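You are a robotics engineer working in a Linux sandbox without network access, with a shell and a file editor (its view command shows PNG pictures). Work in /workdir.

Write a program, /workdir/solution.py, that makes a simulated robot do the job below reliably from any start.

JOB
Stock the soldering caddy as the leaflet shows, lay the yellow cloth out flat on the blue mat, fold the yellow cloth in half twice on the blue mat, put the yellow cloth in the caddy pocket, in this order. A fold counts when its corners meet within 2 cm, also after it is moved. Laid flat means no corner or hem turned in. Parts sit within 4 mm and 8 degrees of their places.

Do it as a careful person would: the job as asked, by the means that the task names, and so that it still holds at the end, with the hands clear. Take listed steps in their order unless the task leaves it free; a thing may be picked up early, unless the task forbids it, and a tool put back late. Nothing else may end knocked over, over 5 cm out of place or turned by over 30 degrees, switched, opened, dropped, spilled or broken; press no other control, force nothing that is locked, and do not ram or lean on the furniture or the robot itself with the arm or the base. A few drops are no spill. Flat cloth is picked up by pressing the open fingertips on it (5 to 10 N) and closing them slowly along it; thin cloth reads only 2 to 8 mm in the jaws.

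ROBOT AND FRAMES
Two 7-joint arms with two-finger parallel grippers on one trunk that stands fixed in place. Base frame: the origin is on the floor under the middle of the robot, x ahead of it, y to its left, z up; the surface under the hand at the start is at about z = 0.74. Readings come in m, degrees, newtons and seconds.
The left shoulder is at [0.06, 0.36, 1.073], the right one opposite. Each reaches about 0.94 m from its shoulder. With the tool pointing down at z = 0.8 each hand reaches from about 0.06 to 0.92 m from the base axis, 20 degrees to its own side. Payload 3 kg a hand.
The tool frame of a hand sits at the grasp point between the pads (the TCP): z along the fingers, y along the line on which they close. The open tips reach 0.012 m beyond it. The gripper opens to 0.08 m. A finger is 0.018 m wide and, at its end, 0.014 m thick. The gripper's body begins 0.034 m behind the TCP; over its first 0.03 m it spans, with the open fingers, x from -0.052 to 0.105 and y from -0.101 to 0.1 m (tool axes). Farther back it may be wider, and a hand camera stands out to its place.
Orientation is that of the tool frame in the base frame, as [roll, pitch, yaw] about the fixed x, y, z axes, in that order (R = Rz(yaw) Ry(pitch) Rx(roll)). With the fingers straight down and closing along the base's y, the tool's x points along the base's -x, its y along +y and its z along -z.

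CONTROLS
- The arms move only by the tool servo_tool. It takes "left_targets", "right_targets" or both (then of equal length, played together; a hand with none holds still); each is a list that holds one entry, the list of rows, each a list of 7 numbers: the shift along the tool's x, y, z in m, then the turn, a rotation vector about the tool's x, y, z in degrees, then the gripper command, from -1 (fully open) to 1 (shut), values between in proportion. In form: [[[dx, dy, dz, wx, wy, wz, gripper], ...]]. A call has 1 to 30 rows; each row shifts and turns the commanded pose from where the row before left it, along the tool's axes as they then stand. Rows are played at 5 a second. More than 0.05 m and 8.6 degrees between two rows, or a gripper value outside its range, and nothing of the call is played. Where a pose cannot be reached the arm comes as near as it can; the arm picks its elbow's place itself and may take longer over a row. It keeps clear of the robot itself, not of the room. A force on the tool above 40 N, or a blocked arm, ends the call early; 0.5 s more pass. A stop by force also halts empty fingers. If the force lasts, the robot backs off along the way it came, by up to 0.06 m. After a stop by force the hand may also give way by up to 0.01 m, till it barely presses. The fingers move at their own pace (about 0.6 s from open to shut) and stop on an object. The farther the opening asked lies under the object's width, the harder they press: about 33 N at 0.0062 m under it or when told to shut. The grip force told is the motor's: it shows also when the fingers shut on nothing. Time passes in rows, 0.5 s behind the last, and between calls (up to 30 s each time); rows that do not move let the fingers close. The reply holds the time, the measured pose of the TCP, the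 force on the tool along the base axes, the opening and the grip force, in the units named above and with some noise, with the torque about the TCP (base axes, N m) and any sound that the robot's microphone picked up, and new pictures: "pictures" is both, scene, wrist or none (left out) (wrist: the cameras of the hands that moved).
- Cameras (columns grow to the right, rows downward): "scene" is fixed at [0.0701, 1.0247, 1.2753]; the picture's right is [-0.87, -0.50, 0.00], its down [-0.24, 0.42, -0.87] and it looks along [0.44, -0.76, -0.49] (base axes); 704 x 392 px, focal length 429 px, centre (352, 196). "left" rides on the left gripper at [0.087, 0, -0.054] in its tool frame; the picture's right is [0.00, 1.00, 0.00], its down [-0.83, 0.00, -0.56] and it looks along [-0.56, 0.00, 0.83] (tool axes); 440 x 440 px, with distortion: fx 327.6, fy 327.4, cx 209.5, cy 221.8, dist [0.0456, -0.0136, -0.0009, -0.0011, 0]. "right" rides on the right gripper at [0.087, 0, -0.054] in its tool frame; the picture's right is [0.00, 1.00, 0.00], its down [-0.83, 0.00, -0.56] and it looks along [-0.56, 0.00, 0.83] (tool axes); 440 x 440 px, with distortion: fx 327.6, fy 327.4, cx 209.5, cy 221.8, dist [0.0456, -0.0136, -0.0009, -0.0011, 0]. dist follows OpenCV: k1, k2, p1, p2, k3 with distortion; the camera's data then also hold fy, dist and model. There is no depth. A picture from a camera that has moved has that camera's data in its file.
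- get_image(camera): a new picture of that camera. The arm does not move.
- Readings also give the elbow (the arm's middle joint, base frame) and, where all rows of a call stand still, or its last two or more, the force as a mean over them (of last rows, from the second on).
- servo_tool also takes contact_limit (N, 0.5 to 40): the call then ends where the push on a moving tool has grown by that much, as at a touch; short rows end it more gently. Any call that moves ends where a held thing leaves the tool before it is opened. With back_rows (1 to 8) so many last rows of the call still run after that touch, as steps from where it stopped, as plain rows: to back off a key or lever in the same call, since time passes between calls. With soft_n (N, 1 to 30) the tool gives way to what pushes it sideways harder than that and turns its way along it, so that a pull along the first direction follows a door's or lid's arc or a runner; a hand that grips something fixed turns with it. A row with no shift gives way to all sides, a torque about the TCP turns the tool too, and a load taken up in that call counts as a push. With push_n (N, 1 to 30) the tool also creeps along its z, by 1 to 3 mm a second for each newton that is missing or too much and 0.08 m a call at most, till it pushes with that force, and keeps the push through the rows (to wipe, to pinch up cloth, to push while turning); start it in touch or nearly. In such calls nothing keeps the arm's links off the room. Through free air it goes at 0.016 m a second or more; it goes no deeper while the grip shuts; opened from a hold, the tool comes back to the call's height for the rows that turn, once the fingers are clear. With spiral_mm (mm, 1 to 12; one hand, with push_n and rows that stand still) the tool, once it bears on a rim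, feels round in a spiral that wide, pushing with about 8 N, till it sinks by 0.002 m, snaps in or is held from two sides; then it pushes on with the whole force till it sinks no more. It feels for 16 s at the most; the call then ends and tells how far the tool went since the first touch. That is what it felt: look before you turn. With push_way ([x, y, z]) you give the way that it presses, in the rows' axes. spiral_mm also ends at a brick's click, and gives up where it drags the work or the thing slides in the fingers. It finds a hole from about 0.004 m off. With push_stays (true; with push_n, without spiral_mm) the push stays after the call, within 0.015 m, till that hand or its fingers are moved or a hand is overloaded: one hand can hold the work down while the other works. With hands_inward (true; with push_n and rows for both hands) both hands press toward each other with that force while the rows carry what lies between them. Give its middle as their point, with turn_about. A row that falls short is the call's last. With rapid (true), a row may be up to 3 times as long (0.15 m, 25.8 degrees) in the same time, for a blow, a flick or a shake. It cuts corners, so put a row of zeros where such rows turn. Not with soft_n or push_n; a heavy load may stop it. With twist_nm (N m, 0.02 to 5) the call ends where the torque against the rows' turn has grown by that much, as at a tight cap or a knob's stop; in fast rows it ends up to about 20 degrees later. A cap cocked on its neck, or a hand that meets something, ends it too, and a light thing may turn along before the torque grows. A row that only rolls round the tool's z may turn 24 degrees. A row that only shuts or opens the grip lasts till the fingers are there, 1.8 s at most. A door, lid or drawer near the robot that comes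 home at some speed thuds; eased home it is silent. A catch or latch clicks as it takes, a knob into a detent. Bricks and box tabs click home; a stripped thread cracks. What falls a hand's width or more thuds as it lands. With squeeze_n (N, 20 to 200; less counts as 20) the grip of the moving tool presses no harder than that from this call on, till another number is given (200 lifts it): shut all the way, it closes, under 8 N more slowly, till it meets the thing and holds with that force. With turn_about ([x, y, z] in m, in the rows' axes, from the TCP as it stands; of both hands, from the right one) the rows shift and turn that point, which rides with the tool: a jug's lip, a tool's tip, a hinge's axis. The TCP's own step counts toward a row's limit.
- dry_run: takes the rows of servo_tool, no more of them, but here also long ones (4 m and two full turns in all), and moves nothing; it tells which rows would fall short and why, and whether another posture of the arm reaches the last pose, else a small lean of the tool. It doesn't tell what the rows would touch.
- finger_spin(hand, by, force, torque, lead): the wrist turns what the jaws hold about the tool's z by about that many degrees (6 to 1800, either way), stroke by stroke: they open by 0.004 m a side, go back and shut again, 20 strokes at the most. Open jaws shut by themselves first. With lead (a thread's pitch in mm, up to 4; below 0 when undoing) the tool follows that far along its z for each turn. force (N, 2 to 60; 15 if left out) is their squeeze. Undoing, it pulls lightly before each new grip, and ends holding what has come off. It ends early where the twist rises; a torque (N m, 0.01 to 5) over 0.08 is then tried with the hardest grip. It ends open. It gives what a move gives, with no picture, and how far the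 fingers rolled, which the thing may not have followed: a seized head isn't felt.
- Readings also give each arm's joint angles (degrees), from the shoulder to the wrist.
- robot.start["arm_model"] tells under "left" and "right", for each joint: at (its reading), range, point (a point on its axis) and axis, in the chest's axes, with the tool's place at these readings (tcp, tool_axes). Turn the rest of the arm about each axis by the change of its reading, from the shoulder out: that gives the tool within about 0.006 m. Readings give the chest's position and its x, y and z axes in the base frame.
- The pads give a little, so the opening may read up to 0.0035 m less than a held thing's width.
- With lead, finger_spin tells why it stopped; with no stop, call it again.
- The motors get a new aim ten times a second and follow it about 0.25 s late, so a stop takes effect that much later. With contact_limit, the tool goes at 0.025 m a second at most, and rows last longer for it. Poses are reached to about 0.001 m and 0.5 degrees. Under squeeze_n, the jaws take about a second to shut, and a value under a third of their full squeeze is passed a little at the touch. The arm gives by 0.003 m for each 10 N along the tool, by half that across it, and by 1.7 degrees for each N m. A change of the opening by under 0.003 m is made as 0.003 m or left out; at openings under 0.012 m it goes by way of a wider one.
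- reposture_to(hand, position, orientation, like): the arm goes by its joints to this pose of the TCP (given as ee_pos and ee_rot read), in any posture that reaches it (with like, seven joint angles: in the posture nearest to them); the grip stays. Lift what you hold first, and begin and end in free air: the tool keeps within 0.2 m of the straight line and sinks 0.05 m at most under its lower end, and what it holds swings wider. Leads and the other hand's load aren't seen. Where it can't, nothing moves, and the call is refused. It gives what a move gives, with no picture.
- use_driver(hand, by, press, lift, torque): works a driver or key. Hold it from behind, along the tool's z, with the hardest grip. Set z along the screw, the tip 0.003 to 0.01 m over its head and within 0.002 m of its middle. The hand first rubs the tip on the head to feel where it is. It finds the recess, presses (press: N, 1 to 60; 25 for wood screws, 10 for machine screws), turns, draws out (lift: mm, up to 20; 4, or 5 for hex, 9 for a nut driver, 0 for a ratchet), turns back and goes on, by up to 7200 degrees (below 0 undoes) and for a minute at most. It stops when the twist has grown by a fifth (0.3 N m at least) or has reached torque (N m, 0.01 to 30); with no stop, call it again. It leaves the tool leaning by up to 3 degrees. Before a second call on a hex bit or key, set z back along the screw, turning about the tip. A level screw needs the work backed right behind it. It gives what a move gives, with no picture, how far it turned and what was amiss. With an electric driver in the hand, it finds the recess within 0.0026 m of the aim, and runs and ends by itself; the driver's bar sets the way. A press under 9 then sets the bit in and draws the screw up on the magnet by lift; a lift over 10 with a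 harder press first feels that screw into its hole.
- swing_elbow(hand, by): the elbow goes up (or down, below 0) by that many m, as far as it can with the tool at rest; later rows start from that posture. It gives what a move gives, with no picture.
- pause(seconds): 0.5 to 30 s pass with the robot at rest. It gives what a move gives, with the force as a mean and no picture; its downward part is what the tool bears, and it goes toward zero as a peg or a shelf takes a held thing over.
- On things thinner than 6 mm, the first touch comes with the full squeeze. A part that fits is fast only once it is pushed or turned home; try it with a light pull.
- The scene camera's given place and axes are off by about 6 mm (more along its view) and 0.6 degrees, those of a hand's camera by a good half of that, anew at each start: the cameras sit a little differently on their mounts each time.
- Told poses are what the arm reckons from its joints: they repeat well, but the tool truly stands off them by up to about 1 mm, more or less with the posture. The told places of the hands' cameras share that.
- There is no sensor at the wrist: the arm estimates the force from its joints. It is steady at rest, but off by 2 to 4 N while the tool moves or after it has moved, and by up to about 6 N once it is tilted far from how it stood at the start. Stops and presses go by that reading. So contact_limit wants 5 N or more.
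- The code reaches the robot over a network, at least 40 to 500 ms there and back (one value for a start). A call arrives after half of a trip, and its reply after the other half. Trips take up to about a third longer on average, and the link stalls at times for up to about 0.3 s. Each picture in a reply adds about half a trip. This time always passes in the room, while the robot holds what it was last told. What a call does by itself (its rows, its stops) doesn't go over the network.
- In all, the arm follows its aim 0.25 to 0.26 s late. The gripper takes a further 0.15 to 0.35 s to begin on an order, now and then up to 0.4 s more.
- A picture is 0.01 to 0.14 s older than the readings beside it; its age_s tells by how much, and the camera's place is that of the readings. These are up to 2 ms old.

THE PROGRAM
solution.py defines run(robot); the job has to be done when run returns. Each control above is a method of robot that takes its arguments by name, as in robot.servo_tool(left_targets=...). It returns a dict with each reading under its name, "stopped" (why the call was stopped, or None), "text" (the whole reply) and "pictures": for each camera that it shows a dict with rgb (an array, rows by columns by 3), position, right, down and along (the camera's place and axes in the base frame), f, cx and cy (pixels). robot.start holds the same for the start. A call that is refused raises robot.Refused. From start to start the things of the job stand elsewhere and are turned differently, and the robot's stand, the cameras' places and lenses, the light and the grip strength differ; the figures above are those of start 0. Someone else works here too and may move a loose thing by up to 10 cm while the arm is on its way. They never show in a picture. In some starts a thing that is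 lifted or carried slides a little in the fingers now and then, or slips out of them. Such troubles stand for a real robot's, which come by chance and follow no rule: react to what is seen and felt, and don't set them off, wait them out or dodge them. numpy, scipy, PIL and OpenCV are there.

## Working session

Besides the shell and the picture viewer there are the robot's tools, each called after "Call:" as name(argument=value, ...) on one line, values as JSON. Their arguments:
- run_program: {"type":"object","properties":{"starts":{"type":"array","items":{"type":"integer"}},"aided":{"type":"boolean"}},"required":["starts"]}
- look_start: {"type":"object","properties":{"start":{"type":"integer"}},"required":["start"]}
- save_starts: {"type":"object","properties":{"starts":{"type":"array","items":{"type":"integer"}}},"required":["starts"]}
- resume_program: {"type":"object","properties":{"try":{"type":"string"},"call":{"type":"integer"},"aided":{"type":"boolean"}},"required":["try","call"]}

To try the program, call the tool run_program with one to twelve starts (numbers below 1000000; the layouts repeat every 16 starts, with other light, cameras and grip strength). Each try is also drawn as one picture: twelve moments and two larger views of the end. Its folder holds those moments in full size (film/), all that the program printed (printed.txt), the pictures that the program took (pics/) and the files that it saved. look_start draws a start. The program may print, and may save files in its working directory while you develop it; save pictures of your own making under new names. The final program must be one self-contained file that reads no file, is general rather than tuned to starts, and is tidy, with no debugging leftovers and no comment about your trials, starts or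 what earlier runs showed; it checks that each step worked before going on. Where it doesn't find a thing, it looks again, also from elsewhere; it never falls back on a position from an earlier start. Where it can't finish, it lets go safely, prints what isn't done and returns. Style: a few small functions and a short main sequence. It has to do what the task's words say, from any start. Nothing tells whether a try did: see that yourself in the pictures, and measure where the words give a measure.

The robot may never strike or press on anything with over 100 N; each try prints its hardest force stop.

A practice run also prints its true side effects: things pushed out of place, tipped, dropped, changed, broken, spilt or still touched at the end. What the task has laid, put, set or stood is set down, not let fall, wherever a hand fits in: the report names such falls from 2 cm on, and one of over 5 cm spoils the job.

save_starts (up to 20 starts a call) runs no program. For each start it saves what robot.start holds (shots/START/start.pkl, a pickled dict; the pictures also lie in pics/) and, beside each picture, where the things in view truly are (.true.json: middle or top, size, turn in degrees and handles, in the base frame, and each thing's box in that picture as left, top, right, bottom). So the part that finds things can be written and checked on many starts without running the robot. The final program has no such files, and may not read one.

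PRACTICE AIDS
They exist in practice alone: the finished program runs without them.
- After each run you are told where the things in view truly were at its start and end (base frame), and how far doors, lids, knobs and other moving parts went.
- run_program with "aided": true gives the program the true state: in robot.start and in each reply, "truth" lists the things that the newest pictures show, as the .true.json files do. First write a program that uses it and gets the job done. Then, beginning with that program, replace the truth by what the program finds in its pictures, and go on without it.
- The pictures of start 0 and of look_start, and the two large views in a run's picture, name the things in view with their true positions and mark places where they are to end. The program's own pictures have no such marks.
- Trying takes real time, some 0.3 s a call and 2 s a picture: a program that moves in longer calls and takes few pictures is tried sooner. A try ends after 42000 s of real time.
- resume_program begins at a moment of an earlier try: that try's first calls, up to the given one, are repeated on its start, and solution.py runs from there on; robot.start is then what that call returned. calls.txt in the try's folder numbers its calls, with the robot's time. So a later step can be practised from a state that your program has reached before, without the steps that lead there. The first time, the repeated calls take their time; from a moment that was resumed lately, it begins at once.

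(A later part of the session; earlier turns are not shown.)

```bash
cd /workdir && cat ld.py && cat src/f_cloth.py
```

```text
# ld.py RUN starts.. : per-attempt summary of the folding part
import sys,re,numpy as np
R=sys.argv[1]
for s in sys.argv[2:]:
    T=open(f'runs/{R}_start{s}/log.txt').read(); print('==',s); out=''; n=0; t=0
    for l in T[max(T.find('END stock'),0):].split('\n'):
        if l.startswith('  plan'): out+='P'
        elif l.startswith('  sweep'): out+='S'
        elif l.startswith('  fetch'): out+='F'
        elif l.startswith('  wipe'): out+='~'
        elif l.startswith('lip grip'): out+=' L'+l.split()[2]+':'+'/'.join('%.1f'%(float(x)*1000) for x in re.findall(r' w ([0-9.]+)',l))+' '
        elif l.startswith('HEIGHTS'): out+=' H'+l[l.index('['):].replace(', ',',').replace(' true ','').replace(' t ','@').split('.')[0]+' '
        elif l.startswith('  gate'): out+=' G'+','.join('%.0f'%(1000*float(x)) for x in l.split()[1:])+'\n  '
        elif l.startswith('pinched') and re.match(r'pinched (Ridge [12]|Pinch 4)',l) and len(re.findall(r' w ([0-9.]+)',l))==2: out+=' w'+'/'.join('%.1f'%(float(x)*1000) for x in re.findall(r' w ([0-9.]+)',l))
        elif l.startswith('  STOP') and 'changed by as much' not in l: out+=' !left' if 'left the tool' in l else ' !force'
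        elif l.startswith(('ONCE','TWICE','POCKET')): out+=' '+re.sub(r' xy .*\]\] ',' ',l).replace(', ',',').split(' top')[0].replace(' gaps','')
        elif 'folded?' in l: out+=l.replace('.0,',',').replace('.0]',']').replace(', ',',').replace('folded? ','').replace(' missing ','m')[1:]+'\n  '
    print('  '+out)
# ---------------------------------------------------------------- the cloth: taking it and laying it

BITE, GAP, INSET = 0.045, 0.008, 0.009
THICK, RIDGE = 0.002, 0.044
LIP, ONCE_OFF, TWICE_OFF, STOWED_OFF = 0.008, 0.007, 0.009, 0.018
EMPTY, TWOFOLD, FOURFOLD = 0.0009, 0.0018, 0.0029


class Pinch:
    """A grip on the cloth's edge: one finger on the mat outside it, the other on the cloth."""

    def __init__(self, hand, point, normal, to_partner, layers=1, lean=None, bite=BITE):
        self.hand, self.point, self.normal, self.layers = hand, point, normal, layers
        self.wide, self.floor, self.clear = bite + GAP, 0.0, 0.004
        self.calm, self.least = -0.2, EMPTY
        self.inward = across(normal) * np.sign(across(normal) @ to_partner)
        self.yaw = heading(self.inward)
        if lean is None:
            lean = np.interp(norm(to_partner), [0.13, 0.22], [14 if hand == "left" else 22, 0])
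        self.upright = leaned(tool(self.yaw), self.inward, lean)
        self.R = leaned(self.upright, -normal, 0.4 + 1.6 * layers)
        self.start, self.end = point - normal * (bite - GAP) / 2, point - normal * (bite - 0.006)

    def pose(self, xy, height, turned=0.0, trail=0.0):
        """The pose that has the shut fingertips at a height over the mat; trail swings them to the far side."""
        R = turn(UP, turned) @ turn(np.r_[self.inward * (1 if self.hand == "left" else -1), 0], trail) @ self.upright
        R = in_reach(self.hand, above(xy, height + 0.012), R)[1]
        return above(xy, height + tip_depth(R, 0.002)), R

    def pressing(self, height, shut=0.0):
        """The pose that has the fingertips at a height over the cloth, open or shut by a share."""
        xy = self.start + (self.end - self.start) * shut
        R = in_reach(self.hand, above(xy, self.floor + height + 0.016), self.R)[1]
        return above(xy, self.floor + THICK * self.layers + height + tip_depth(R, self.wide * (1 - shut))), R

    def margin(self, terrain):
        """The least room that the reach, the mat's edge and the things on the bench leave to this grip."""
        p = above(self.start, self.floor + 0.004 + tip_depth(self.R, self.wide))
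        wrist = abs(nearest(self.yaw - easy_yaw(self.hand, p), 0))
        reach = min(reach_left(self.hand, above(xy, 0.014), self.R) for xy in (self.start, self.end))
        on_mat = (self.point + self.normal * (GAP + 0.014) - terrain.bench.corner)[0] + 0.008
        return min(reach + 0.01, on_mat, (150 - wrist) / 1000, self.stretch() - self.calm, terrain.room_for_hand((p, self.R), self.wide))

    def stretch(self):
        """How far the arm is out beyond the folded postures in which a pressing hand chatters."""
        return norm(self.end - 0.21 * self.R[:2, 2] - SHOULDER[self.hand][:2]) - 0.47


class Ridge(Pinch):
    """A grip with both fingers on the cloth, which rises between them along the line to the other hand."""

    def __init__(self, hand, point, to_partner, layers, leans):
        super().__init__(hand, point, across(unit(to_partner)), to_partner, layers)
        self.start = self.end = point
        self.wide, self.calm, self.least = RIDGE, 0.02, TWOFOLD
        for lean in leans:
            self.R = self.upright = leaned(tool(self.yaw), to_partner, lean)
            if self.stretch() > 0.06:
                break


class HemRidge(Ridge):
    """The left hand's ridge at the hems of two layers: it lands flat on the upper one, and then tips onto the lower one."""

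    def __init__(self, hem, to_partner):
        super().__init__("left", hem - to_partner * 0.001, to_partner, 2, [-1])
        self.upright, self.least = leaned(self.R, to_partner, 23), FOURFOLD


class Lip(Pinch):
    """A grip on both faces of a hem that stands up; the fingers pass over one that lies flat."""

    def __init__(self, hand, corner, normal, inward):
        super().__init__(hand, corner + inward * 0.013, normal, inward)
        self.start = self.end = self.point - self.normal * 0.014
        self.wide, self.R = 0.04, self.upright


class Spine(Pinch):
    """A grip on both faces of the folded cloth's spine, which stands up: the inner finger just over the cloth, the outer one lower."""

    def __init__(self, hand, point, normal, to_partner, lean, bite=0.027, clear=0.0015):
        super().__init__(hand, point, normal, to_partner, 4, lean, bite)
        self.clear = clear
        self.R = leaned(self.upright, -normal, np.degrees((0.0065 + clear) / (self.wide + 0.014)))

    def pressing(self, height, shut=0.0):
        return super().pressing(height - (self.wide * (1 - shut) + 0.014) * abs(self.R[2, 1]), shut)


def edge_grips(left, right, outward, kind=Pinch, leans=(None, None), **options):
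    """Both hands' grips on the edge between two corners."""
    along = unit(left - right)
    left, right = left - along * INSET, right + along * INSET
    return [kind("left", left, outward, right - left, lean=leans[0], **options),
            kind("right", right, outward, left - right, lean=leans[1], **options)]


def sheet_grips(corners):
    """Both ends of the open cloth's middle line."""
    left, right = corners[:2].mean(0), corners[2:].mean(0)
    way = unit(right - left)
    return [Ridge("left", left + way * 0.018, way, 1, [0]), Ridge("right", right - way * 0.018, -way, 1, [0, 8, 15, 22])]


def strip_grips(hem, spine):
    """Both ends of the strip's middle line."""
    way = unit(spine - hem)
    return [HemRidge(hem, way), Ridge("right", spine - way * 0.012, -way, 2, [24])]


def stack_grips(corners, **options):
    """Both ends of the folded cloth's near edge."""
    return edge_grips(corners[0], corners[3], across(unit(corners[0] - corners[3])), Spine, (5, 24), **options)


def elbow_room(grips):
    return min(arms_apart(*((above(xy, 0.014), g.upright) for g, xy in zip(grips, places)))
               for places in ([g.start for g in grips], [g.end for g in grips]))


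def come_over(rig, grips):
    """Brings the open hands just over their grips, the left one from its own side."""
    if all(g.hand == "left" for g in grips):
        rig.travel("right", *RIGHT_REST)
    for g in grips[::-1]:
        p, R = g.pressing(0.12)
        aside = [0, 0.12, 0.03] if g.hand == "left" and len(grips) > 1 else 0
        if not rig.go({g.hand: [in_reach(g.hand, p + aside, g.R) + (g.wide,)]}):
            return False
    return rig.go({g.hand: [g.pressing(height) for height in (0.08, 0.035, 0.02, 0.012, 0.008)] for g in grips})


def stroke(rig, grip, shift, tip):
    """Presses the left hand down, while it slides inward or tips about its fingertips."""
    (p, R), steps = rig.pose("left"), np.clip(np.arange(8) / 5, 0, 1)
    axes = [leaned(R, grip.inward, tip * s) for s in steps]
    track = [(p + (R - S)[:, 2] * 0.012 + np.r_[grip.inward * shift * s, 0], S, grip.wide) for s, S in zip(steps, axes)]
    rig.play({"left": track}, push_n=7, squeeze_n=200)


def hem_shown(rig, grip):
    """How far the cloth reaches out behind the middles of the left fingertips, beside each of them."""
    view, (p, R), behind = rig.view("left"), rig.pose("left"), np.arange(0.04, -0.02, -0.0005)
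    tips = [above(p + R @ [0, side * 0.016, 0.012], 0) for side in (1, -1)]
    on_cloth = [sample(yellow(view), view.pixels(tip - np.outer(behind, np.r_[grip.inward, 0]))) > 0.5 for tip in tips]
    log("  hem shown", np.array([max(behind[seen], default=-0.02) for seen in on_cloth]) * 1000, rig.now["t"])  #DEV
    return np.array([max(behind[seen], default=-0.02) for seen in on_cloth])


def land_on_hem(rig, grip):
    """Sets the left fingertips down with their middles on the hem."""
    for attempt in range(3):
        stroke(rig, grip, 0, 0)
        off = hem_shown(rig, grip).mean() + 0.0005
        if abs(off) < 0.0025 or attempt == 2:
            return
        grip.start = grip.end = grip.start - grip.inward * off
        rig.go({"left": [raised(rig.pose("left"), 0.015), grip.pressing(0.015), grip.pressing(0.008)]})


def bare_lower_hem(rig, grip):
    """Slides the top layer back till enough of the hem below it shows, and tips the fingers onto that; tells whether it showed."""
    slid, more = 0.0, 0.011
    land_on_hem(rig, grip)
    while more > 0.002 and slid < 0.021:
        stroke(rig, grip, more, 0)
        slid, more = slid + more, min(0.0125 - hem_shown(rig, grip).min(), 0.007)
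    stroke(rig, grip, *((-slid, 0) if more > 0.003 else (0, 23)))
    return more <= 0.003


def slide_back(rig, grip):
    """Holds the ridge lightly, and draws its outer layer back out to the hem of the inner one."""
    (p, R), out = raised(rig.pose("left"), 0.003), -np.r_[grip.inward, 0]
    rig.play({"left": [(p + out * s, R, 0.006) for s in np.r_[[0] * 4, np.linspace(0, 0.008, 5), 0.008]]})
    say(rig, "slid back")  #DEV


def gather(rig, grips):
    """Presses the open fingers on the cloth and shuts them slowly."""
    hands, least = [g.hand for g in grips], 0.01 + THICK * grips[-1].layers
    for attempt in range(3):
        wide = min(grips[0].wide, max(rig.width(hand) for hand in hands))
        openings = np.r_[[wide] * 6, np.arange(wide - 0.0045, least + 0.001, -0.0045), [least] * 2]
        shifts = (wide - np.r_[wide, wide, openings[:-2]]) / 2
        stop = rig.play({g.hand: [(rig.pose(g.hand)[0] + np.r_[unit(g.end - g.start), 0] * s, rig.pose(g.hand)[1], opening)
                                  for s, opening in zip(shifts, openings)] for g in grips}, push_n=7, squeeze_n=200)
        if not stop or max(rig.width(hand) for hand in hands) < 0.02:
            break
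    if isinstance(grips[0], HemRidge):
        slide_back(rig, grips[0])
    rig.play({hand: [(*raised(rig.pose(hand), 0.001), 0)] * 4 for hand in hands})


def set_on(rig, grips):
    """Brings the hands to their grips; at a double hem the left one goes first, and bares the lower layer."""
    if isinstance(grips[0], HemRidge):
        return come_over(rig, grips[:1]) and bare_lower_hem(rig, grips[0]) and come_over(rig, grips[1:])
    return come_over(rig, grips)


def pinch_up(rig, grips):
    """Takes the cloth by these grips; lets go again unless all hands hold all its layers."""
    hands = [g.hand for g in grips]
    if set_on(rig, grips):
        gather(rig, grips)
        for g in grips:
            if rig.width(g.hand) < min(g.least, TWOFOLD) and rig.go({g.hand: [g.pressing(up) + (g.wide,) for up in (0.012, 0.02, 0.02, 0.012, 0.008)]}):
                log("  REGRIP", g.hand)  #DEV
                gather(rig, [g])
        say(rig, "pinched %s %d stretch %s" % (type(grips[0]).__name__, grips[-1].layers, np.round([g.stretch() for g in grips], 2)), hands)  #DEV
        if all(rig.width(g.hand) > g.least for g in grips):
            return True
    log("  PINCH FAILED")  #DEV
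    back_off(rig, hands)
    return False


def take_by_faces(rig, grips):
    """Shuts the fingers just over the cloth, on an edge that stands up; gives the grips that hold it."""
    if not come_over(rig, grips):
        return []
    shares = np.r_[0, np.linspace(0, 1, 8), 1, 1, 1]
    rig.play({g.hand: [g.pressing(g.clear, late) + (g.wide * (1 - s),) for s, late in zip(shares, np.r_[0, shares])] for g in grips})
    say(rig, "lip grip %d" % grips[0].layers, [g.hand for g in grips])  #DEV
    return [g for g in grips if rig.width(g.hand) > g.least]


def back_off(rig, hands):
    rig.play({hand: [(*raised(rig.pose(hand), up), 0.04) for up in (0.003, 0.004, 0.005, 0.02, 0.05, 0.09)] for hand in hands})


class Carry:
    """The hands that hold the cloth; they move as one, given by their middle and the heading along the held edge."""

    def __init__(self, rig, grips):
        self.rig, self.grips, self.hands = rig, grips, [g.hand for g in grips]
        places = [rig.pose(g.hand)[0][:2] if rig else g.end for g in grips]
        self.start, self.half = np.mean(places, 0), norm(places[0] - places[-1]) / 2
        self.line = nearest(heading(places[0] - places[-1] if self.half else across(grips[0].normal)), 80)

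    def poses(self, middle, height, line, trail=0):
        return [g.pose(middle + toward(line) * self.half * side, height, line - self.line, trail) for g, side in zip(self.grips, (1, -1))]

    def move(self, stages, speed, **options):
        stop = self.rig.move(dict(zip(self.hands, zip(*(self.poses(*stage) for stage in stages)))), speed, **options)
        if stop and "left the tool" not in stop:
            raise Snagged

    def lift(self, over, to, height, line):
        """Peels the cloth off the mat and takes it, hanging, to a place."""
        over = (self.start + over) / 2
        stages = [(self.start, 0.04, self.line), (over, height * 0.7, self.line)]
        stages += [(over + (to - over) * s, height + 0.02, self.line + (line - self.line) * s) for s in (0.2, 0.4, 0.6, 0.8, 1)]
        self.move(stages + [(to, height, line)] * 3, 0.18, pictures=PICS)

    def tighten(self, middle, height, line, most):
        """Parts the hands, each by so much at the most, till the cloth between them is taut."""
        track, before = [], self.half
        for self.half in np.arange(before, np.clip(0.139, before, before + most) + 0.003, 0.0025):
            track.append([pose + (self.rig.opening[hand],) for hand, pose in zip(HANDS, self.poses(middle, height, line))])
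        stop = self.rig.play(dict(zip(HANDS, zip(*track))), contact_limit=6)
        self.half = norm(self.rig.pose("left")[0] - self.rig.pose("right")[0]) / 2 - 0.003 * bool(stop)
        say(self.rig, "tightened %.3f to %.3f" % (2 * before, 2 * self.half))  #DEV
< truncated lines 285-404 >
....move({hand: [in_reach(hand, above(end - way * back * s, z), R) for s, z in ((0.85, 0.31), (0.55, 0.19), (0.1, 0.045), (0, 0.03))]})
    Carry(rig, [grip]).let_go(way, R[:2, 1] @ way * (grip.upright[:2, 1] @ grip.normal) < 0, 0.03)
    return end + way * BITE / 2


def sweep(rig, terrain, shape, tried):
    """Draws the cloth out by its best tip."""
    grips = []
    for i, grip in tip_grips(shape, shape.is_folded()):
        worth = shape.corner(i)[1] + 8 * norm(shape[i] - shape.middle) - sum(norm(shape[i] - p) < 0.06 for p in tried)
        worth += 0.2 * (grip.hand == "right") - abs(nearest(grip.yaw - easy_yaw(grip.hand, above(shape[i], 0)), 0)) / 1000
        grips.append((worth + 30 * min(grip.margin(terrain), 0) - 2 * (grip.margin(terrain) < 0) + 6 * min(grip.stretch(), 0), grip))
    grip = max(grips, key=lambda pair: pair[0])[1]
    log("  sweep", grip.hand, grip.point, shape.is_folded())  #DEV
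    return tried[-2:] + [draw_out(rig, terrain.bench, shape, grip)]


def fetch_back(rig, terrain, shape):
    """Draws cloth that lies on the caddy or its board back onto the mat."""
    spots = [shape.middle + (point - shape.middle) * s for point in shape.ring[::20] for s in (0.2, 0.5, 0.7)]
    grips = [Ridge("right", spot, toward(yaw), 4, [0]) for spot in spots for yaw in (0, 45, 90)]
    for grip in grips:
        grip.floor = terrain.heights[terrain.cell(grip.point)] - MAT
    log("  fetch back")  #DEV
    return [draw_out(rig, terrain.bench, shape, max(grips, key=lambda grip: grip.margin(terrain)))]


def beside(shape, tip, side):
    """The place on the outline next to a tip at which to grip it, and the outward normal there."""
    point, normal = shape.line(tip + 2 * side, tip + 14 * side)
    return point + across(normal) * side * (INSET - 0.016), normal


def spread_choices(shape):
    """Pairs of places on the outline to lift the cloth by, each with its worth; the first is at a corner."""
    looks = {i: shape.corner(i)[1] for i in shape.tips}
    for i, s, k in itertools.product(shape.tips, (-1, 1), range(60, 200)):
        j = i + k * s
        length, other = norm(shape[j] - shape[i]), looks.get(j % len(shape.ring))
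        if other is not None and -0.06 < length - SIDE < 0.02:
            worth = looks[i] + other + (0.2 + looks[i] * other) * np.exp(-((length - SIDE + 0.005) / 0.02) ** 2)
            yield worth - 8 * shape.waviness(i, j), beside(shape, i, s), beside(shape, j, -s)
        elif k % 4 == 0 and 0.14 < length < 0.28 and shape.waviness(j - 14, j + 14) < 0.008:
            worth = 1.5 * looks[i] - 2 * abs(length - 0.22) - 10 * shape.waviness(j - 14, j + 14)
            yield worth - 5 * shape.waviness(i, j), beside(shape, i, s), shape.line(j - 9, j + 9)


def plan_spread(terrain, shape, tried):
    """The best two grips that the hands can take, and the hand that has the corner; far edges come to lie flatter."""
    plans = []
    for (worth, *places), hands in itertools.product(spread_choices(shape), (HANDS, HANDS[::-1])):
        apart = places[0][0] - places[1][0]
        grips = sorted((Pinch(h, *place, apart * s) for h, place, s in zip(hands, places, (-1, 1))), key=lambda g: g.hand)
        line = nearest(heading(grips[0].end - grips[1].end), 80)
        if -5 < line < 182:
            worth -= abs(line - 90) / 400 + sum(0.25 * (norm(g.point - p) < 0.05) for g in grips for p in tried)
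            worth += 0.15 * (hands[0] == "left") + 2 * shape.area / SIDE ** 2 * all(g.normal @ toward(line - 90) > 0 for g in grips)
            plans.append((worth + 4 * sum(min(g.stretch(), 0) for g in grips), grips, hands[0]))
    for worth, grips, lead in sorted(plans, key=lambda plan: -plan[0]):
        if worth > -0.3 and min(g.margin(terrain) for g in grips) > 0 and elbow_room(grips) > 0.075:
            log("  plan", worth, lead, np.array([g.point for g in grips]), elbow_room(grips))  #DEV
            return grips, lead


def spread(rig, shape, place, tried, grips, lead):
    """Lifts the cloth with both hands till it hangs free, and lays it down from far to near."""
    if not pinch_up(rig, grips):
        return tried + [g.point for g in grips] * 2
    carry, (middle, u) = Carry(rig, grips), place
    line, length = heading(u) + 90, SIDE - BITE
    carry.lift(shape.middle, middle + u * 0.1, length + 0.04, line)
    carry.tighten(middle + u * 0.1, length + 0.04, line, 0.07)
    rest = max(SIDE / 2 - INSET - carry.half - 0.015, 0)
    end = middle - u * (length - SIDE / 2) + toward(line) * (rest if lead == "left" else -rest)
    length += min(rest, 0.025)
    carry.move([(end + u * (length - 0.03), length + 0.035, line)] * 3, 0.18)
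    carry.lay(end + u * length, -u, length, line)
    carry.move([(end, 0.005, line)], 0.1)
    log("  laid flipped", carry.is_flipped(-u, line))  #DEV
    carry.let_go(-u, carry.is_flipped(-u, line))
    return [rig.pose(hand)[0][:2] for hand in HANDS]


def wipe(rig, terrain, hand, corner, out, length):
    """Strokes a corner outward with shut fingertips, just clear of the mat."""
    stages = [(length, 0.13), (length, 0.03), (length, 0.012), (length, 0.0035), (0.012, 0.0035), (0.007, 0.0035), (0.007, 0.012)]
    strokes = []
    for yaw in heading(out) + np.arange(0, 360, 45):
        axes = [in_reach(hand, above(corner - out * back, 0.014), tool(yaw))[1] for back, _ in stages]
        poses = [(above(corner - out * back, height + tip_depth(R, 0)), R, 0) for (back, height), R in zip(stages, axes)]
        room = min(min(terrain.room_for_hand(pose[:2], 0), reach_left(hand, *pose[:2]) + 0.01, 0.015) for pose in poses[3:6])
        strokes.append((room - abs(nearest(yaw - easy_yaw(hand, poses[0][0]), 0)) / 20000, poses))
    room, poses = max(strokes, key=lambda stroke: stroke[0])
    log("  wipe", hand, corner, length, room)  #DEV
    if room > 0 and rig.go({hand: poses[:2]}):
        rig.move({hand: poses[2:]}, 0.06)
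    rig.lift([hand], 0.14)


def smooth(rig, terrain, shape, u):
    """Wipes out the corners that are turned in; gives the shape as seen from right above it then."""
    for look in range(3):
        shape = look_at_cloth(rig, terrain.bench, shape.middle)
        corners = shape.corners(u)
        missing = shape.missing(corners)
        shape.flaw()  #DEV
        if look == 2 or not 0.008 + 0.002 * look < missing.max() < 0.04:
            return shape
        for i in (i for i in (2, 3, 0, 1) if missing[i] > 0.008):
            park(rig, terrain.bench, HANDS[i < 2])
            wipe(rig, terrain, HANDS[i >= 2], corners[i], unit(corners[i] - shape.middle), 2 * missing[i] + 0.04)


def uncurl(rig, terrain, left, right, u, lipped):
    """Takes the hem between two corners by its faces where it stands up; bends it over along u and lays it back."""
    along = unit(left - right)
    grips = itertools.compress([Lip("left", left, -u, -along), Lip("right", right, -u, along)], lipped)
    grips = [g for g in grips if terrain.room_for_hand(g.pressing(g.clear), g.wide) > -0.003]
    if all(g.hand == "right" for g in grips):
        park(rig, terrain.bench, "left")
    held = take_by_faces(rig, grips) if grips else []
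    for g in set(grips) - set(held):
        back_off(rig, [g.hand])
        park(rig, terrain.bench, g.hand)
    if held:
        carry, way = Carry(rig, held), u if len(held) > 1 else 0.7 * u + 0.4 * held[0].inward
        arc = [(carry.start + way * s, height, carry.line) for s, height in ((0.005, 0.025), (0.05, 0.055), (0.11, 0.06), (0.17, 0.022))]
        carry.move(arc + [(carry.start + way * 0.18, 0.01, carry.line)] * 3 + arc[::-1] + [(carry.start - u * 0.004, 0.017, carry.line)], 0.12)
        carry.let_go(np.zeros(2), False, 0.04)


def flatten_corners(rig, terrain, shape, u):
    """Uncurls the corners that stand up; gives the shape then, and how high the highest corner still stands."""
    for look in range(3):
        corners = shape.corners(u)
        heights = corner_heights(rig, terrain.bench, shape, corners)
        if look == 2 or heights.max() < LIP + 0.001 * look:
            return shape, heights.max()
        for left, right, side in ((1, 2, -1), (0, 3, 1)):
            lipped = heights[[left, right]] > LIP
            if lipped.any():
                uncurl(rig, terrain, corners[left], corners[right], -across(unit(corners[left] - corners[right])) * side, lipped)
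        shape = look_at_cloth(rig, terrain.bench, shape.middle)


def lay_flat(rig, terrain, place):
    """Works the cloth open step by step; gives its corners once it lies flat where it can be folded."""
    tried, areas, allowed = [], [], 0.0105
    for attempt in range(30):
        shape = look_at_cloth(rig, terrain.bench)
        if shape.flaw() < 0.032:
            shape = smooth(rig, terrain, shape, place[1])
        if shape.flaw() < 0.022:
            shape, lip = flatten_corners(rig, terrain, shape, place[1])
            corners = shape.corners(place[1])
            log("  gate", shape.flaw(), shape.shortfall(corners), lip, allowed)  #DEV
            log("  ridge margins", np.round(list(grip_margins(terrain, sheet_grips(corners))), 3))  #DEV
            if max(shape.flaw(), shape.shortfall(corners), 0.9 * lip) < allowed and min(grip_margins(terrain, sheet_grips(corners))) > -0.005:
                return corners
            allowed = min(allowed + 0.001, 0.016)
        areas.append(shape.area / SIDE ** 2)
        stuck = len(areas) > 9 or len(areas) > 2 and max(areas[-2:]) < min(areas[-3] + 0.03, 0.8)
        plan = areas[-1] > 0.3 and not stuck and not shape.is_folded() and plan_spread(terrain, shape, tried)
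        if plan:
            tried = spread(rig, shape, place, tried, *plan)
        elif shape.middle[1] > terrain.bench.corner[1] + 0.02:
            tried, areas = fetch_back(rig, terrain, look_at_cloth(rig, terrain.bench, terrain.bench.pocket, 0.02)), []
        else:
            tried, areas = sweep(rig, terrain, shape, tried), []
    raise Unfinished("the cloth could not be laid flat")


# ---------------------------------------------------------------- the cloth: folding it

# Stages of laying the cloth down: how far the hands are ahead of the hems' place, how high, and how far their tips trail.
FIRST_FOLD = (-0.053, 0.1375, 0), (-0.01, 0.1175, 0), (0.1005, 0.03, 0), (0.1275, 0.008, 0)
SECOND_FOLD = (-0.075, 0.1375, 0), (-0.035, 0.1175, 10), (0.07, 0.055, 26), (0.126, 0.036, 28), (0.124, 0.022, 15), (0.12, 0.012, 0)
STOWING = (-0.068, 0.157, 0), (-0.02, 0.145, 10), (0.04, 0.1, 24), (0.09, 0.07, 28), (0.128, 0.052, 28), (0.126, 0.038, 15), (0.123, 0.026, 0)


def drape(rig, grips, hem, way, stages):
    """Lifts the cloth by a ridge till its halves hang together, and drags them along a way as it lays them down."""
    carry, line = Carry(rig, grips), nearest(heading(way) + 90, 80, 180)
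    start, height = hem + way * (stages[0][0] - 0.003), stages[0][1] + 0.008
    carry.lift(carry.start, start, height, line)
    carry.tighten(start, height, line, 0.06 * carry.half)
    gaps("hanging")  #DEV
    stages = [(hem + way * ahead, height, line, trail) for ahead, height, trail in stages]
    carry.move(stages[:3], 0.12)
    gaps("comb")  #DEV
    carry.move(stages[3:], 0.08, pictures=PICS)
    gaps("draped")  #DEV
    carry.let_go(way, False, 0.045)


def fold_once(rig, corners, place):
    """Folds the flat cloth into a strip; tells whether the hands got hold of it."""
    grips, (middle, u) = sheet_grips(corners), place
    aimed(grips)  #DEV
    if not pinch_up(rig, grips):
        return False
    drape(rig, grips, middle + across(u) * SIDE / 4, -across(u), FIRST_FOLD)
    return True


def fold_again(rig, bench, strip, place):
    """Folds the strip into a square if its layers match; tells whether the hands got hold of both."""
    for attempt in range(2):
        shape = look_at_cloth(rig, bench, strip[0], 0.003)
        gaps("ONCE")  #DEV
        if shape.mismatch(strip[1], SIDE, SIDE / 2) > ONCE_OFF:
            return False
        corners, (middle, u) = shape.corners(strip[1]), place
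        way = -across(unit(corners[1] - corners[0]))
        inside = corners[:2].mean(0) + way * SIDE / 4
        grips = strip_grips(shape.edge(inside, -way), shape.edge(inside, way))
        if pinch_up(rig, grips):
            drape(rig, grips, middle + u * SIDE / 4, -u, SECOND_FOLD)
            return True
    return False


def take_stack(rig, corners, **options):
    """Takes the folded cloth by the faces of its spine; gives the grips if both hands hold it."""
    grips = stack_grips(corners, **options)
    if len(take_by_faces(rig, grips)) == 2:
        return grips
    back_off(rig, HANDS)


def lay_in_pocket(rig, bench, grips, middle):
    """Lifts the folded cloth and draws it into the pocket over the far rim, which combs its layers back."""
    carry, hem = Carry(rig, grips), bench.pocket + [0.07, -0.004]
    carry.lift(middle, hem - [STOWING[0][0], 0], 0.19, 90)
    gaps("carried")  #DEV
    carry.move([(hem - [ahead, 0], height, 90, trail) for ahead, height, trail in STOWING], 0.1, pictures=PICS)
    gaps("down")  #DEV
    carry.let_go(toward(180), False, 0.028)


def into_pocket(rig, bench, place):
    """Puts the cloth into the pocket if it is folded neatly; tells whether it lies there as neatly."""
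    for attempt in range(3):
        shape = look_at_cloth(rig, bench, place[0], 0.005)
        gaps("TWICE")  #DEV
        if shape.mismatch(place[1], SIDE / 2, SIDE / 2) > TWICE_OFF:
            return False
        peek(rig, bench, shape, place[1])  #DEV
        grips = take_stack(rig, shape.corners(place[1]), clear=0.0015 - 0.002 * attempt)
        if grips:
            gaps("stack")  #DEV
            lay_in_pocket(rig, bench, grips, shape.middle)
            shape = look_at_cloth(rig, bench, bench.pocket, HOLE_FLOOR - MAT + 0.005)
            gaps("POCKET")  #DEV
            log("  inside", abs(shape.ring - bench.pocket).max())  #DEV
            peek(rig, bench, shape, toward(0))  #DEV
            return shape.mismatch(toward(0), SIDE / 2, SIDE / 2) < STOWED_OFF and abs(shape.ring - bench.pocket).max() < 0.108
    return False


def stow_cloth(rig, bench):
    """Lays the cloth flat, folds it twice and puts it into the pocket; begins anew where the layers don't match."""
    look_at_cloth(rig, bench)
    terrain = Terrain(bench, bench.solids(), 10)
    rig.keep_off = terrain.keep_off
    flat = best_place(terrain, range(0, 31, 5), flat_margins)
    strip = best_place(terrain, range(35, 66, 5), functools.partial(strip_margins, flat=flat))
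    stack = best_place(terrain, range(0, 41, 10), stack_margins, 0.27)
    for attempt in range(8):
        try:
            corners = lay_flat(rig, terrain, flat)
            if fold_once(rig, corners, strip) and fold_again(rig, bench, strip, stack) and into_pocket(rig, bench, stack):
                return
        except Snagged:
            log("  SNAGGED", rig.now["t"])  #DEV
            clear_hands(rig)
    raise Unfinished("the cloth could not be folded neatly")
```

```bash
cd /workdir && cat src/a_core.py src/g_main.py; cat exp/dbg.py
```

```text
import contextlib
import functools
import itertools

import cv2
import numpy as np
from scipy import ndimage
from scipy.optimize import least_squares
from scipy.spatial import ConvexHull
from scipy.spatial.transform import Rotation

HANDS = ("left", "right")
SHOULDER = {"left": np.array([0.06, 0.36, 1.073]), "right": np.array([0.06, -0.36, 1.073])}
LENS = np.array([0.087, 0.0, -0.054])
UP = np.array([0.0, 0.0, 1.0])
DOWN = np.diag([-1.0, 1.0, -1.0])
MAT = 0.74


class Unfinished(Exception):
    """The job can't be taken any further."""


class Snagged(Exception):
    """The arms did not get through with the cloth."""


# ---------------------------------------------------------------- geometry

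def unit(v):
    return np.asarray(v, float) / max(np.linalg.norm(v), 1e-12)


def norm(v):
    return np.linalg.norm(v, axis=-1)


def turn(axis, degrees):
    return Rotation.from_rotvec(unit(axis) * degrees, degrees=True).as_matrix()


def swing(a, b):
    """The least turn that takes one unit vector to another."""
    return turn(np.cross(a, b), np.degrees(np.arctan2(norm(np.cross(a, b)), a @ b)))


def heading(v):
    return np.degrees(np.arctan2(v[1], v[0]))


def toward(degrees):
    return np.array([np.cos(np.radians(degrees)), np.sin(np.radians(degrees))])


def across(v):
    """The level vector a quarter turn to the left of v."""
    return np.array([-v[1], v[0]])


def nearest(angle, to, period=360):
    return to + (angle - to + period / 2) % period - period / 2


def above(xy, height):
    return np.array([xy[0], xy[1], MAT + height])


def compose(a, b):
    """A pose given in the axes of another; a pose is a place and axes."""
    return a[0] + a[1] @ b[0], a[1] @ b[1]


def inverse(pose):
    return -pose[0] @ pose[1], pose[1].T


def shifted(pose, x):
    return pose[0] + x[:3], Rotation.from_rotvec(x[3:]).as_matrix() @ pose[1]


def placed(points, pose):
    return pose[0] + points @ pose[1].T


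def raised(pose, by):
    return pose[0] + UP * by, pose[1]


def angle_between(R, S):
    return np.degrees(Rotation.from_matrix(S.T @ R).magnitude())


def tool(yaw=0.0, pitch=0.0):
    """Fingers down and turned by yaw; a pitch above 0 swings the tips to the camera's side."""
    return turn(UP, yaw) @ turn([0, 1, 0], pitch) @ DOWN


def leaned(R, way, degrees):
    """R with the fingertips swung toward a level direction."""
    return turn([way[1], -way[0], 0], degrees) @ R


def easy_yaw(hand, p):
    """The yaw at which the last wrist joint is in the middle of its range."""
    return heading(p[:2] - SHOULDER[hand][:2]) + (-45 if hand == "left" else 45)


def reach_left(hand, p, R=DOWN):
    """How far inside the arm's reach a pose lies (below 0: outside)."""
    wrist = p - 0.21 * R[:, 2] - SHOULDER[hand]
    return min(0.718 - np.hypot(norm(wrist[:2]) - 0.088, wrist[2]), norm(wrist[:2]) - 0.315)


def in_reach(hand, p, R):
    """The pose, leaned as little as the arm needs to get there."""
    out = unit(p[:2] - SHOULDER[hand][:2])
    tries = (leaned(R, out, lean) for lean in sorted(range(-40, 42, 2), key=abs))
    return p, next((S for S in tries if reach_left(hand, p, S) > 0.004), R)


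def tip_depth(R, opening):
    """How far the fingertips reach below the TCP."""
    return abs(R[2]) @ [0.009, opening / 2 + 0.014, 0.012]


def box(low, high):
    return np.array(list(itertools.product(*zip(low, high))), float)


def circle(radius, z):
    return np.c_[toward(np.arange(0, 360, 10)).T * radius, np.full(36, z)]


def fingers(opening):
    """The corners of both fingers in the tool's axes."""
    side = [(0, 0.012), (0.014, 0.012), (0.027, -0.016), (0.027, -0.034), (0, -0.034)]
    return np.array([[(x, s * (opening / 2 + y), z) for y, z in side for x in (-0.01, 0.01)] for s in (1, -1)])


PALM = [box((-0.023, -0.102, -0.045), (0.023, 0.102, -0.034)), box((-0.03, -0.102, -0.11), (0.03, 0.102, -0.045)),
        box((-0.052, -0.017, -0.088), (0, 0.017, -0.046)), box((0, -0.016, -0.085), (0.116, 0.016, -0.048)),
        np.r_[circle(0.05, -0.27)[::3], circle(0.05, -0.1)[::3]]]


def forearm(hand, p, R):
    """Where the elbow and the wrist are when the elbow is up."""
    shoulder, z = SHOULDER[hand], R[:, 2]
    top = p - 0.21 * z
    wrist = top - 0.088 * unit(top - shoulder - (top - shoulder) @ z * z)
    way, far = unit(wrist - shoulder), norm(wrist - shoulder)
    part = (far ** 2 + 0.327 ** 2 - 0.393 ** 2) / (2 * far)
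    return shoulder + part * way + np.sqrt(max(0.327 ** 2 - part ** 2, 0)) * unit(UP - way[2] * way), wrist


def wrist_bend(hand, p, R):
    """The angle between forearm and tool; the wrist flails where it is small."""
    elbow, wrist = forearm(hand, p, R)
    return np.degrees(np.arccos(unit(wrist - elbow) @ R[:, 2]))


def arm_balls(hand, p, R):
    """Balls (middles, radii) that cover the forearm and the hand."""
    body = np.array([[0, 0, -0.21], [0, 0, -0.15], [0, 0.07, -0.07], [0, -0.07, -0.07], [-0.02, 0, -0.07], [0.095, 0, -0.067]])
    return np.r_[np.linspace(*forearm(hand, p, R), 7), placed(body, (p, R))], np.array([0.06] * 8 + [0.05, 0.032, 0.032, 0.032, 0.022])


def arms_apart(left, right):
    """The clearance between the arms at two poses."""
    (a, r), (b, s) = arm_balls("left", *left), arm_balls("right", *right)
    return (norm(a[:, None] - b) - r[:, None] - s).min()


# ---------------------------------------------------------------- moving

def split(hand, p, R):
    """A pose as place, lean and yaw, in which straight paths stay clear of the wrist's limits."""
    axis = np.cross(-UP, R[:, 2])
    lean = unit(axis) * np.degrees(np.arctan2(norm(axis), -R[2, 2]))
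    flat = Rotation.from_rotvec(-lean, degrees=True).as_matrix() @ R @ DOWN
    return np.r_[p, lean[:2], nearest(heading(flat[:, 0]), easy_yaw(hand, p))]


def join(a):
    return a[:3], Rotation.from_rotvec([a[3], a[4], 0], degrees=True).as_matrix() @ tool(a[5])


class Rig:
    """The robot, moved by poses in the base frame."""

    def __init__(self, robot):
        self.robot, self.now = robot, robot.start
        self.opening = {hand: min(self.width(hand), 0.08) for hand in HANDS}
        self.mount = {hand: np.zeros(6) for hand in HANDS}
        self.keep_off = lambda p, R: p

    def pose(self, hand):
        angles = self.now[hand + "_ee_rot"]
        return np.array(self.now[hand + "_ee_pos"]), Rotation.from_euler("xyz", angles, degrees=True).as_matrix()

    def width(self, hand):
        return self.now[hand + "_grip_width"]

    def view(self, hand):
        reply = self.robot.get_image(camera=hand)
        note_truth(reply)  #DEV
        p, R = self.pose(hand)
        return View(reply["pictures"][hand], self.mount[hand], p + fingers(self.width(hand)) @ R.T)

    def rows(self, hand, track):
        (p, R), rows = self.pose(hand), []
        for q, S, opening in track:
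            spin = Rotation.from_matrix(R.T @ S).as_rotvec(degrees=True)
            rows.append([float(v) for v in (*R.T @ (q - p), *spin, np.clip(1 - opening / 0.04, -1, 1))])
            p, R = q, S
        return [rows]

    def rows_done(self, tracks):
        """How far a call for both hands got; it ends at a row that falls short."""
        off = sum(np.array([norm(p - self.pose(h)[0]) + angle_between(R, self.pose(h)[1]) / 1000 for p, R, _ in track[:30]])
                  for h, track in tracks.items())
        if off[-1] > 0.012: log("  ENDED", self.now["t"], len(off) - np.argmin(off[::-1]), len(off), off.min())  #DEV
        return len(off) - (np.argmin(off[::-1]) if off[-1] > 0.012 else 0)

    def play(self, tracks, **options):
        """Plays one (place, axes, opening) per row and hand; tells why it was stopped, if it was."""
        shortfalls = 0
        while any(tracks.values()):
            tracks = self.steps(tracks, 0.249, 8)
            self.now = self.robot.servo_tool(**{h + "_targets": self.rows(h, track[:30]) for h, track in tracks.items()}, **options)
            done = self.rows_done(tracks) if len(tracks) > 1 and not self.now["stopped"] and "push_n" not in options else 30
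            shortfalls += 1 if done < min(len(next(iter(tracks.values()))), 30) else 0.3
            self.opening.update({h: track[:done][-1][2] for h, track in tracks.items()})
            tracks = {h: track[done:] for h, track in tracks.items()}
            note_truth(self.now)  #DEV
            if self.now["stopped"]: log("  STOP", self.now["t"], self.now["stopped"][:90])  #DEV
            if self.now["stopped"] or shortfalls > 3.5:
                return self.now["stopped"] or "the arms fell short"

    def steps(self, ways, speed, degrees=7):
        """Rows through each hand's goals (place, axes or None[, opening]), the hands keeping step."""
        at = {h: np.r_[split(h, *self.pose(h)), self.opening[h]] for h in ways}
        tracks = {h: [] for h in ways}
        for goals in zip(*ways.values()):
            to = {h: np.r_[np.r_[g[0], at[h][3:6]] if g[1] is None else split(h, *g[:2]), g[2] if g[2:] else at[h][6]]
                  for h, g in zip(ways, goals)}
            steps = max(max(norm((to[h] - at[h])[:3]) * 5 / speed, norm((to[h] - at[h])[3:6]) / degrees - 0.01, 1) for h in ways)
            for s, h in itertools.product(np.linspace(0, 1, int(np.ceil(steps)) + 1)[1:], ways):
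                a = at[h] + s * (to[h] - at[h])
                tracks[h].append((*join(a), a[6]))
            at = to
        return tracks

    def tracks(self, ways, speed):
        """The steps through the goals, bent round what is in the way."""
        return self.steps({h: [(self.keep_off(p, R), R, opening) for p, R, opening in track]
                           for h, track in self.steps(ways, speed).items()}, 0.245)

    def move(self, ways, speed=0.2, **options):
        return self.play(self.tracks(ways, speed), **options)

    def is_at(self, hand, p, R, gap=0.003, degrees=1.5):
        q, S = self.pose(hand)
        return norm(q - p) < gap and angle_between(R, S) < degrees

    def go(self, ways, speed=0.24):
        """Moves through free air and makes up for what fell short; tells whether the hands got there."""
        ends = {h: [track[-1]] for h, track in self.tracks(ways, speed).items()}
        for attempt in range(3):
            if self.move(ends if attempt else ways, speed):
                return False
            if all(self.is_at(h, *ends[h][0][:2]) for h in ends):
                return True
            log("  SHORT", self.now["t"], {h: np.round(split(h, *self.pose(h)) - split(h, *ends[h][0][:2]), 3).tolist() for h in ends})  #DEV
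        return False

    def can_reach(self, ways):
        """Whether the arms get through the goals, each other and their own limits counted."""
        tracks = {h: track[(len(track) - 1) % 4::4] for h, track in self.tracks(ways, 0.24).items()}
        try:
            text = self.robot.dry_run(**{h + "_targets": self.rows(h, track[-30:]) for h, track in tracks.items()})["text"]
        except self.robot.Refused:
            return False
        if "every row is in reach" not in text: log("  dry", text[:400].replace("\n", " "))  #DEV
        return "every row is in reach" in text

    def unwind(self, hand, goal=None):
        """Brings an elbow that has swung aside back up, or a stuck arm to its goal; the hand must be in free air."""
        angles, (p, R) = self.now[hand + "_joint angles"], goal or self.pose(hand)
        if abs(angles[2]) < 25 and (abs(angles[4]) < 25 or R[2, 2] > -0.95) and self.is_at(hand, p, R, 0.02, 8):
            return
        side, out = 1 if hand == "right" else -1, heading(p[:2] - SHOULDER[hand][:2])
        like = [side * out, 0, 0, 120, 0, 60, side * (out - split(hand, p, R)[5])]
        with contextlib.suppress(self.robot.Refused):
            self.now = self.robot.reposture_to(hand=hand, position=p.tolist(), like=[float(a) for a in like],
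                                               orientation=Rotation.from_matrix(R).as_euler("xyz", degrees=True).tolist())
            log("  unwind", hand, angles, self.now[hand + "_joint angles"])  #DEV

    def travel(self, hand, p, R):
        """Takes the empty hand to a pose high over the bench, keeping it off its shoulder."""
        here, out = self.pose(hand)[0], self.pose(hand)[0] - SHOULDER[hand]
        clear = here + np.r_[unit(out[:2]) * max(0.42 - norm(out[:2]), 0), max(MAT + 0.16 - here[2], 0)]
        self.go({hand: [(clear, None)] * bool(norm(clear - here) > 0.01) + [(p, R, 0.08)]})
        self.unwind(hand, (p, R))

    def lift(self, hands, height):
        """Takes the hands straight up to at least this height over the mat."""
        self.move({h: [(np.maximum(self.pose(h)[0], [-9, -9, MAT + height]), None)] for h in hands})


# ---------------------------------------------------------------- the job

def clear_hands(rig):
    """Sets down whatever the hands still hold, and takes them up."""
    holding = [hand for hand in HANDS if rig.opening[hand] < 0.015 and rig.width(hand) > EMPTY]
    if holding:
        rig.move({hand: [(above(rig.pose(hand)[0], 0.025), None)] for hand in holding}, 0.05, contact_limit=7)
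        rig.play({hand: [(*rig.pose(hand), rig.width(hand) + 0.02)] * 3 for hand in holding})
    rig.lift(HANDS, CRUISE)


def run(robot):
    rig, undone = Rig(robot), ["stocking the caddy", "laying out, folding and stowing the cloth"]
    try:
        bench = meet_bench(rig)
        stock(rig, bench)
        undone.pop(0)
        stow_cloth(rig, bench)
    except (Unfinished, robot.Refused) as why:
        print("Not done: %s (%s)." % ("; ".join(undone), why))
        clear_hands(rig)
import time as _time, os as _os
_T0=_time.time()
_LOG=open('log.txt','w')
try: START=int(_os.getcwd().split('start')[-1])
except Exception: START=0
VAR=START//16
TRUTH={}
def log(*a):
    print(*[np.round(x,4).tolist() if isinstance(x,(np.ndarray,np.floating,float)) else x for x in a],file=_LOG,flush=True)
def note_truth(reply):
    for t in reply.get('truth') or []: TRUTH[t['name']]=t
def say(rig, tag, hands=HANDS):
    n=rig.now
    log(tag, 't',n['t'], 'real %.0f'%(_time.time()-_T0), *[f"| {h[0]} {n[h+'_ee_pos']} F {n[h+'_ft_force']} w {n[h+'_grip_width']}" for h in hands])
def cl(tag):
    c=TRUTH.get('yellow cloth')
    if c: log(tag,c['own_corners'],'open',c['lies_open'],'top',c['top_z'],{k:v for k,v in c.items() if k not in ('name','centre','corners','own_corners','lies_open','top_z','box')} or '')
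TN={'mask bottle':'solder mask bottle','tinner pot':'tip tinner pot','paste jar':'solder paste jar'}
def tell(part, text):
    t=TRUTH.get(TN.get(part.name,part.name))
    if not part.pose: return log('  ',part.name,text,'NOT FOUND',t and t['centre'])
    log('  ',part.name,text,'at',part.pose[0].round(3),'tilt %.0f'%part.tilt(),*(['err',((part.pose[0]-t['centre'])*1000).round(1),'true tilt',t['tilt']] if t else []))
def true(): return np.array(TRUTH['yellow cloth']['own_corners'])
def gaps(tag):
    if 'yellow cloth' not in TRUTH: return
    c=true(); t=TRUTH['yellow cloth']; log(tag,'gaps',(np.sort([norm(c[i]-c[j]) for i in range(4) for j in range(i)])*1000).round().astype(int),'xy',(c[:,:2]*1000).round().astype(int),'z',((c[:,2]-MAT)*1000).round().astype(int),'top',round((t['top_z']-MAT)*1000),'open',t['lies_open'])
def aimed(grips):
    if 'yellow cloth' not in TRUTH: return
    c=true()[:,:2]; v=unit(grips[0].point-grips[1].point); u=-across(v); q=(c-grips[0].point)@np.c_[u,v]; o=np.argsort(-q[:,1])
    log('AIM off',np.round([-1000*q[o[:2],0].mean(),-1000*q[o[2:],0].mean()],1),'len',np.round(1000*abs(q[o[::2],0]-q[o[1::2],0])),'z',((true()[o,2]-MAT)*1000).round(),'w',grips[0].wide,'open',TRUTH['yellow cloth']['lies_open'])
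```

```bash
cd /workdir && sed -n 283,406p src/f_cloth.py
```

```text
        steps += [(steps[-1][0], up, steps[-1][2]) for up in (0.02, 0.05)]
        tracks = {hand: [] for hand in self.hands}
        for hand, (s, up, opening) in itertools.product(self.hands, steps):
            p, R = self.rig.pose(hand)
            q, S = in_reach(hand, p + np.r_[way * s, up], R)
            tracks[hand].append((q + UP * (tip_depth(S, opening) - tip_depth(R, 0.002)), S, opening))
        self.rig.play(tracks, pictures=PICS)


# ---------------------------------------------------------------- the cloth: where to lay it

def room_on_mat(terrain, corners):
    x, y = (corners - terrain.bench.corner).T
    hems = np.linspace(corners, np.roll(corners, 1, 0), 12).reshape(-1, 2)
    room = terrain.room(np.c_[hems, [MAT + 0.003] * len(hems)])
    return min(x.min() - 0.005, y.min() + 0.405, room.min() - 0.012 - np.mean(room < 0))


def carry_margins(terrain, grips, line, stages):
    """The room for both hands at these stages (middle, height, how far they may lean to reach) of laying the cloth."""
    carry = Carry(None, grips)
    for middle, height, lean in stages:
        for g, side in zip(grips, (1, -1)):
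            yield lean + reach_left(g.hand, above(middle + toward(line) * carry.half * side, height), turn(UP, line - carry.line) @ g.upright)
        poses = carry.poses(middle, height, line)
        yield 2 * (arms_apart(*poses) - 0.04)
        yield from (2 * terrain.room_for_hand(pose, 0.03) for pose in poses)


def grip_margins(terrain, grips):
    yield from (g.stretch() - g.calm for g in grips)
    yield 2 * (elbow_room(grips) - 0.04)
    yield from (g.margin(terrain) for g in grips)


def flat_margins(terrain, middle, u):
    """The room for laying the open cloth, for taking its far edge and for taking its middle line."""
    corners = corners_of(middle, u, SIDE, SIDE)
    yield room_on_mat(terrain, corners)
    yield from grip_margins(terrain, sheet_grips(corners))
    grips = edge_grips(*corners[1:3], u)
    yield from grip_margins(terrain, grips)
    yield from carry_margins(terrain, grips, heading(u) + 90, [(middle - u * 0.11, 0.01, 0.06), (middle + u * 0.17, 0.27, 0.12)])


def strip_margins(terrain, middle, u, flat):
    """The room for bringing the cloth from its flat place to a strip along u with its spine on the right, and for taking that up."""
    hem, spine = (middle + across(u) * side * SIDE / 4 for side in (1, -1))
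    yield room_on_mat(terrain, corners_of(middle, u, SIDE, SIDE / 2))
    yield 0.075 - heading(u) / 1000
    yield from grip_margins(terrain, strip_grips(hem, spine))
    stages = [(hem + (spine - hem) * s, height, 0.05) for s, height in ((0, 0.11), (0.35, 0.07), (0.7, 0.03), (0.86, 0.008), (1, 0.008))]
    yield from carry_margins(terrain, sheet_grips(corners_of(*flat, SIDE, SIDE)), heading(u), stages)


def stack_margins(terrain, middle, u):
    """The room for laying the cloth folded twice, from far to near, and for taking it up again."""
    corners = corners_of(middle, u, SIDE / 2, SIDE / 2)
    yield room_on_mat(terrain, corners)
    yield from grip_margins(terrain, stack_grips(corners))
    grips = strip_grips(corners[:2].mean(0) - across(u) * 0.013, corners[2:].mean(0))
    yield from carry_margins(terrain, grips, heading(u) + 90, [(middle + u * 0.16, 0.14, 0.08), (middle - u * 0.06, 0.012, 0.03)])


def best_place(terrain, headings, margins, ahead=0.21):
    """The middle and the direction that leave the most room."""
    best, most = None, -1.0
    for step in (0.02, 0.005):
        centre, angles = (best[0], heading(best[1]) + np.array([-3, 0, 3])) if best else (terrain.bench.corner + [ahead, -0.18], headings)
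        for x, y, angle in itertools.product(*[range(-2, 3) if best else sorted(range(-4, 5), key=abs)] * 2, angles):
            place, least = (centre + step * np.array([x, y]), toward(angle)), 1.0
            for margin in margins(terrain, *place):
                least = min(least, margin)
                if least <= most:
                    break
            else:
                best, most = place, least
    log("  place", best[0] - terrain.bench.corner, heading(best[1]), np.round(list(margins(terrain, *best)), 3))  #DEV
    return best


# ---------------------------------------------------------------- the cloth: laying it flat

def tip_grips(shape, top_only):
    """One-hand grips at the outline's tips, by the edge or on the top layer, each with its tip."""
    for i, hand, side in itertools.product(shape.tips or [0], HANDS, (1, -1)):
        out = shape.line(i - 15, i + 15)[1]
        if top_only:
            yield i, Ridge(hand, shape[i] - out * 0.045, out * side, 2, [0])
        else:
            yield i, Pinch(hand, shape[i] - out * 0.004, out, across(out) * side)


def draw_out(rig, bench, shape, grip):
    """Lifts the cloth with one hand and draws it out on the mat, so that a corner of it trails; tells where the hand was."""
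    hand, row = grip.hand, min(0.29, 0.58 - bench.corner[0])
    end, way = (bench.corner + [row, -0.37], toward(-87)) if hand == "right" else (bench.corner + [row - 0.14, -0.07], toward(125))
    if not pinch_up(rig, [grip]):
        return grip.point
    R = tool(nearest(grip.yaw + heading(way) - heading(grip.normal), easy_yaw(hand, above(end, 0)), 180))
    back = max(s for s in np.arange(0.1, 0.34, 0.02) if s < 0.11 or reach_left(hand, above(end - way * s, 0.36)) > -0.1)
    rig.go({hand: [(above(grip.end, 0.08), None), in_reach(hand, above(shape.middle, 0.3), grip.R), in_reach(hand, above(end - way * back, 0.38), R)]})
    rig.move({hand: [in_reach(hand, above(end - way * back * s, z), R) for s, z in ((0.85, 0.31), (0.55, 0.19), (0.1, 0.045), (0, 0.03))]})
    Carry(rig, [grip]).let_go(way, R[:2, 1] @ way * (grip.upright[:2, 1] @ grip.normal) < 0, 0.03)
    return end + way * BITE / 2


def sweep(rig, terrain, shape, tried):
    """Draws the cloth out by its best tip."""
    grips = []
    for i, grip in tip_grips(shape, shape.is_folded()):
        worth = shape.corner(i)[1] + 8 * norm(shape[i] - shape.middle) - sum(norm(shape[i] - p) < 0.06 for p in tried)
        worth += 0.2 * (grip.hand == "right") - abs(nearest(grip.yaw - easy_yaw(grip.hand, above(shape[i], 0)), 0)) / 1000
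        grips.append((worth + 30 * min(grip.margin(terrain), 0) - 2 * (grip.margin(terrain) < 0) + 6 * min(grip.stretch(), 0), grip))
    grip = max(grips, key=lambda pair: pair[0])[1]
    log("  sweep", grip.hand, grip.point, shape.is_folded())  #DEV
    return tried[-2:] + [draw_out(rig, terrain.bench, shape, grip)]


def fetch_back(rig, terrain, shape):
    """Draws cloth that lies on the caddy or its board back onto the mat."""
    spots = [shape.middle + (point - shape.middle) * s for point in shape.ring[::20] for s in (0.2, 0.5, 0.7)]
    grips = [Ridge("right", spot, toward(yaw), 4, [0]) for spot in spots for yaw in (0, 45, 90)]
    for grip in grips:
```

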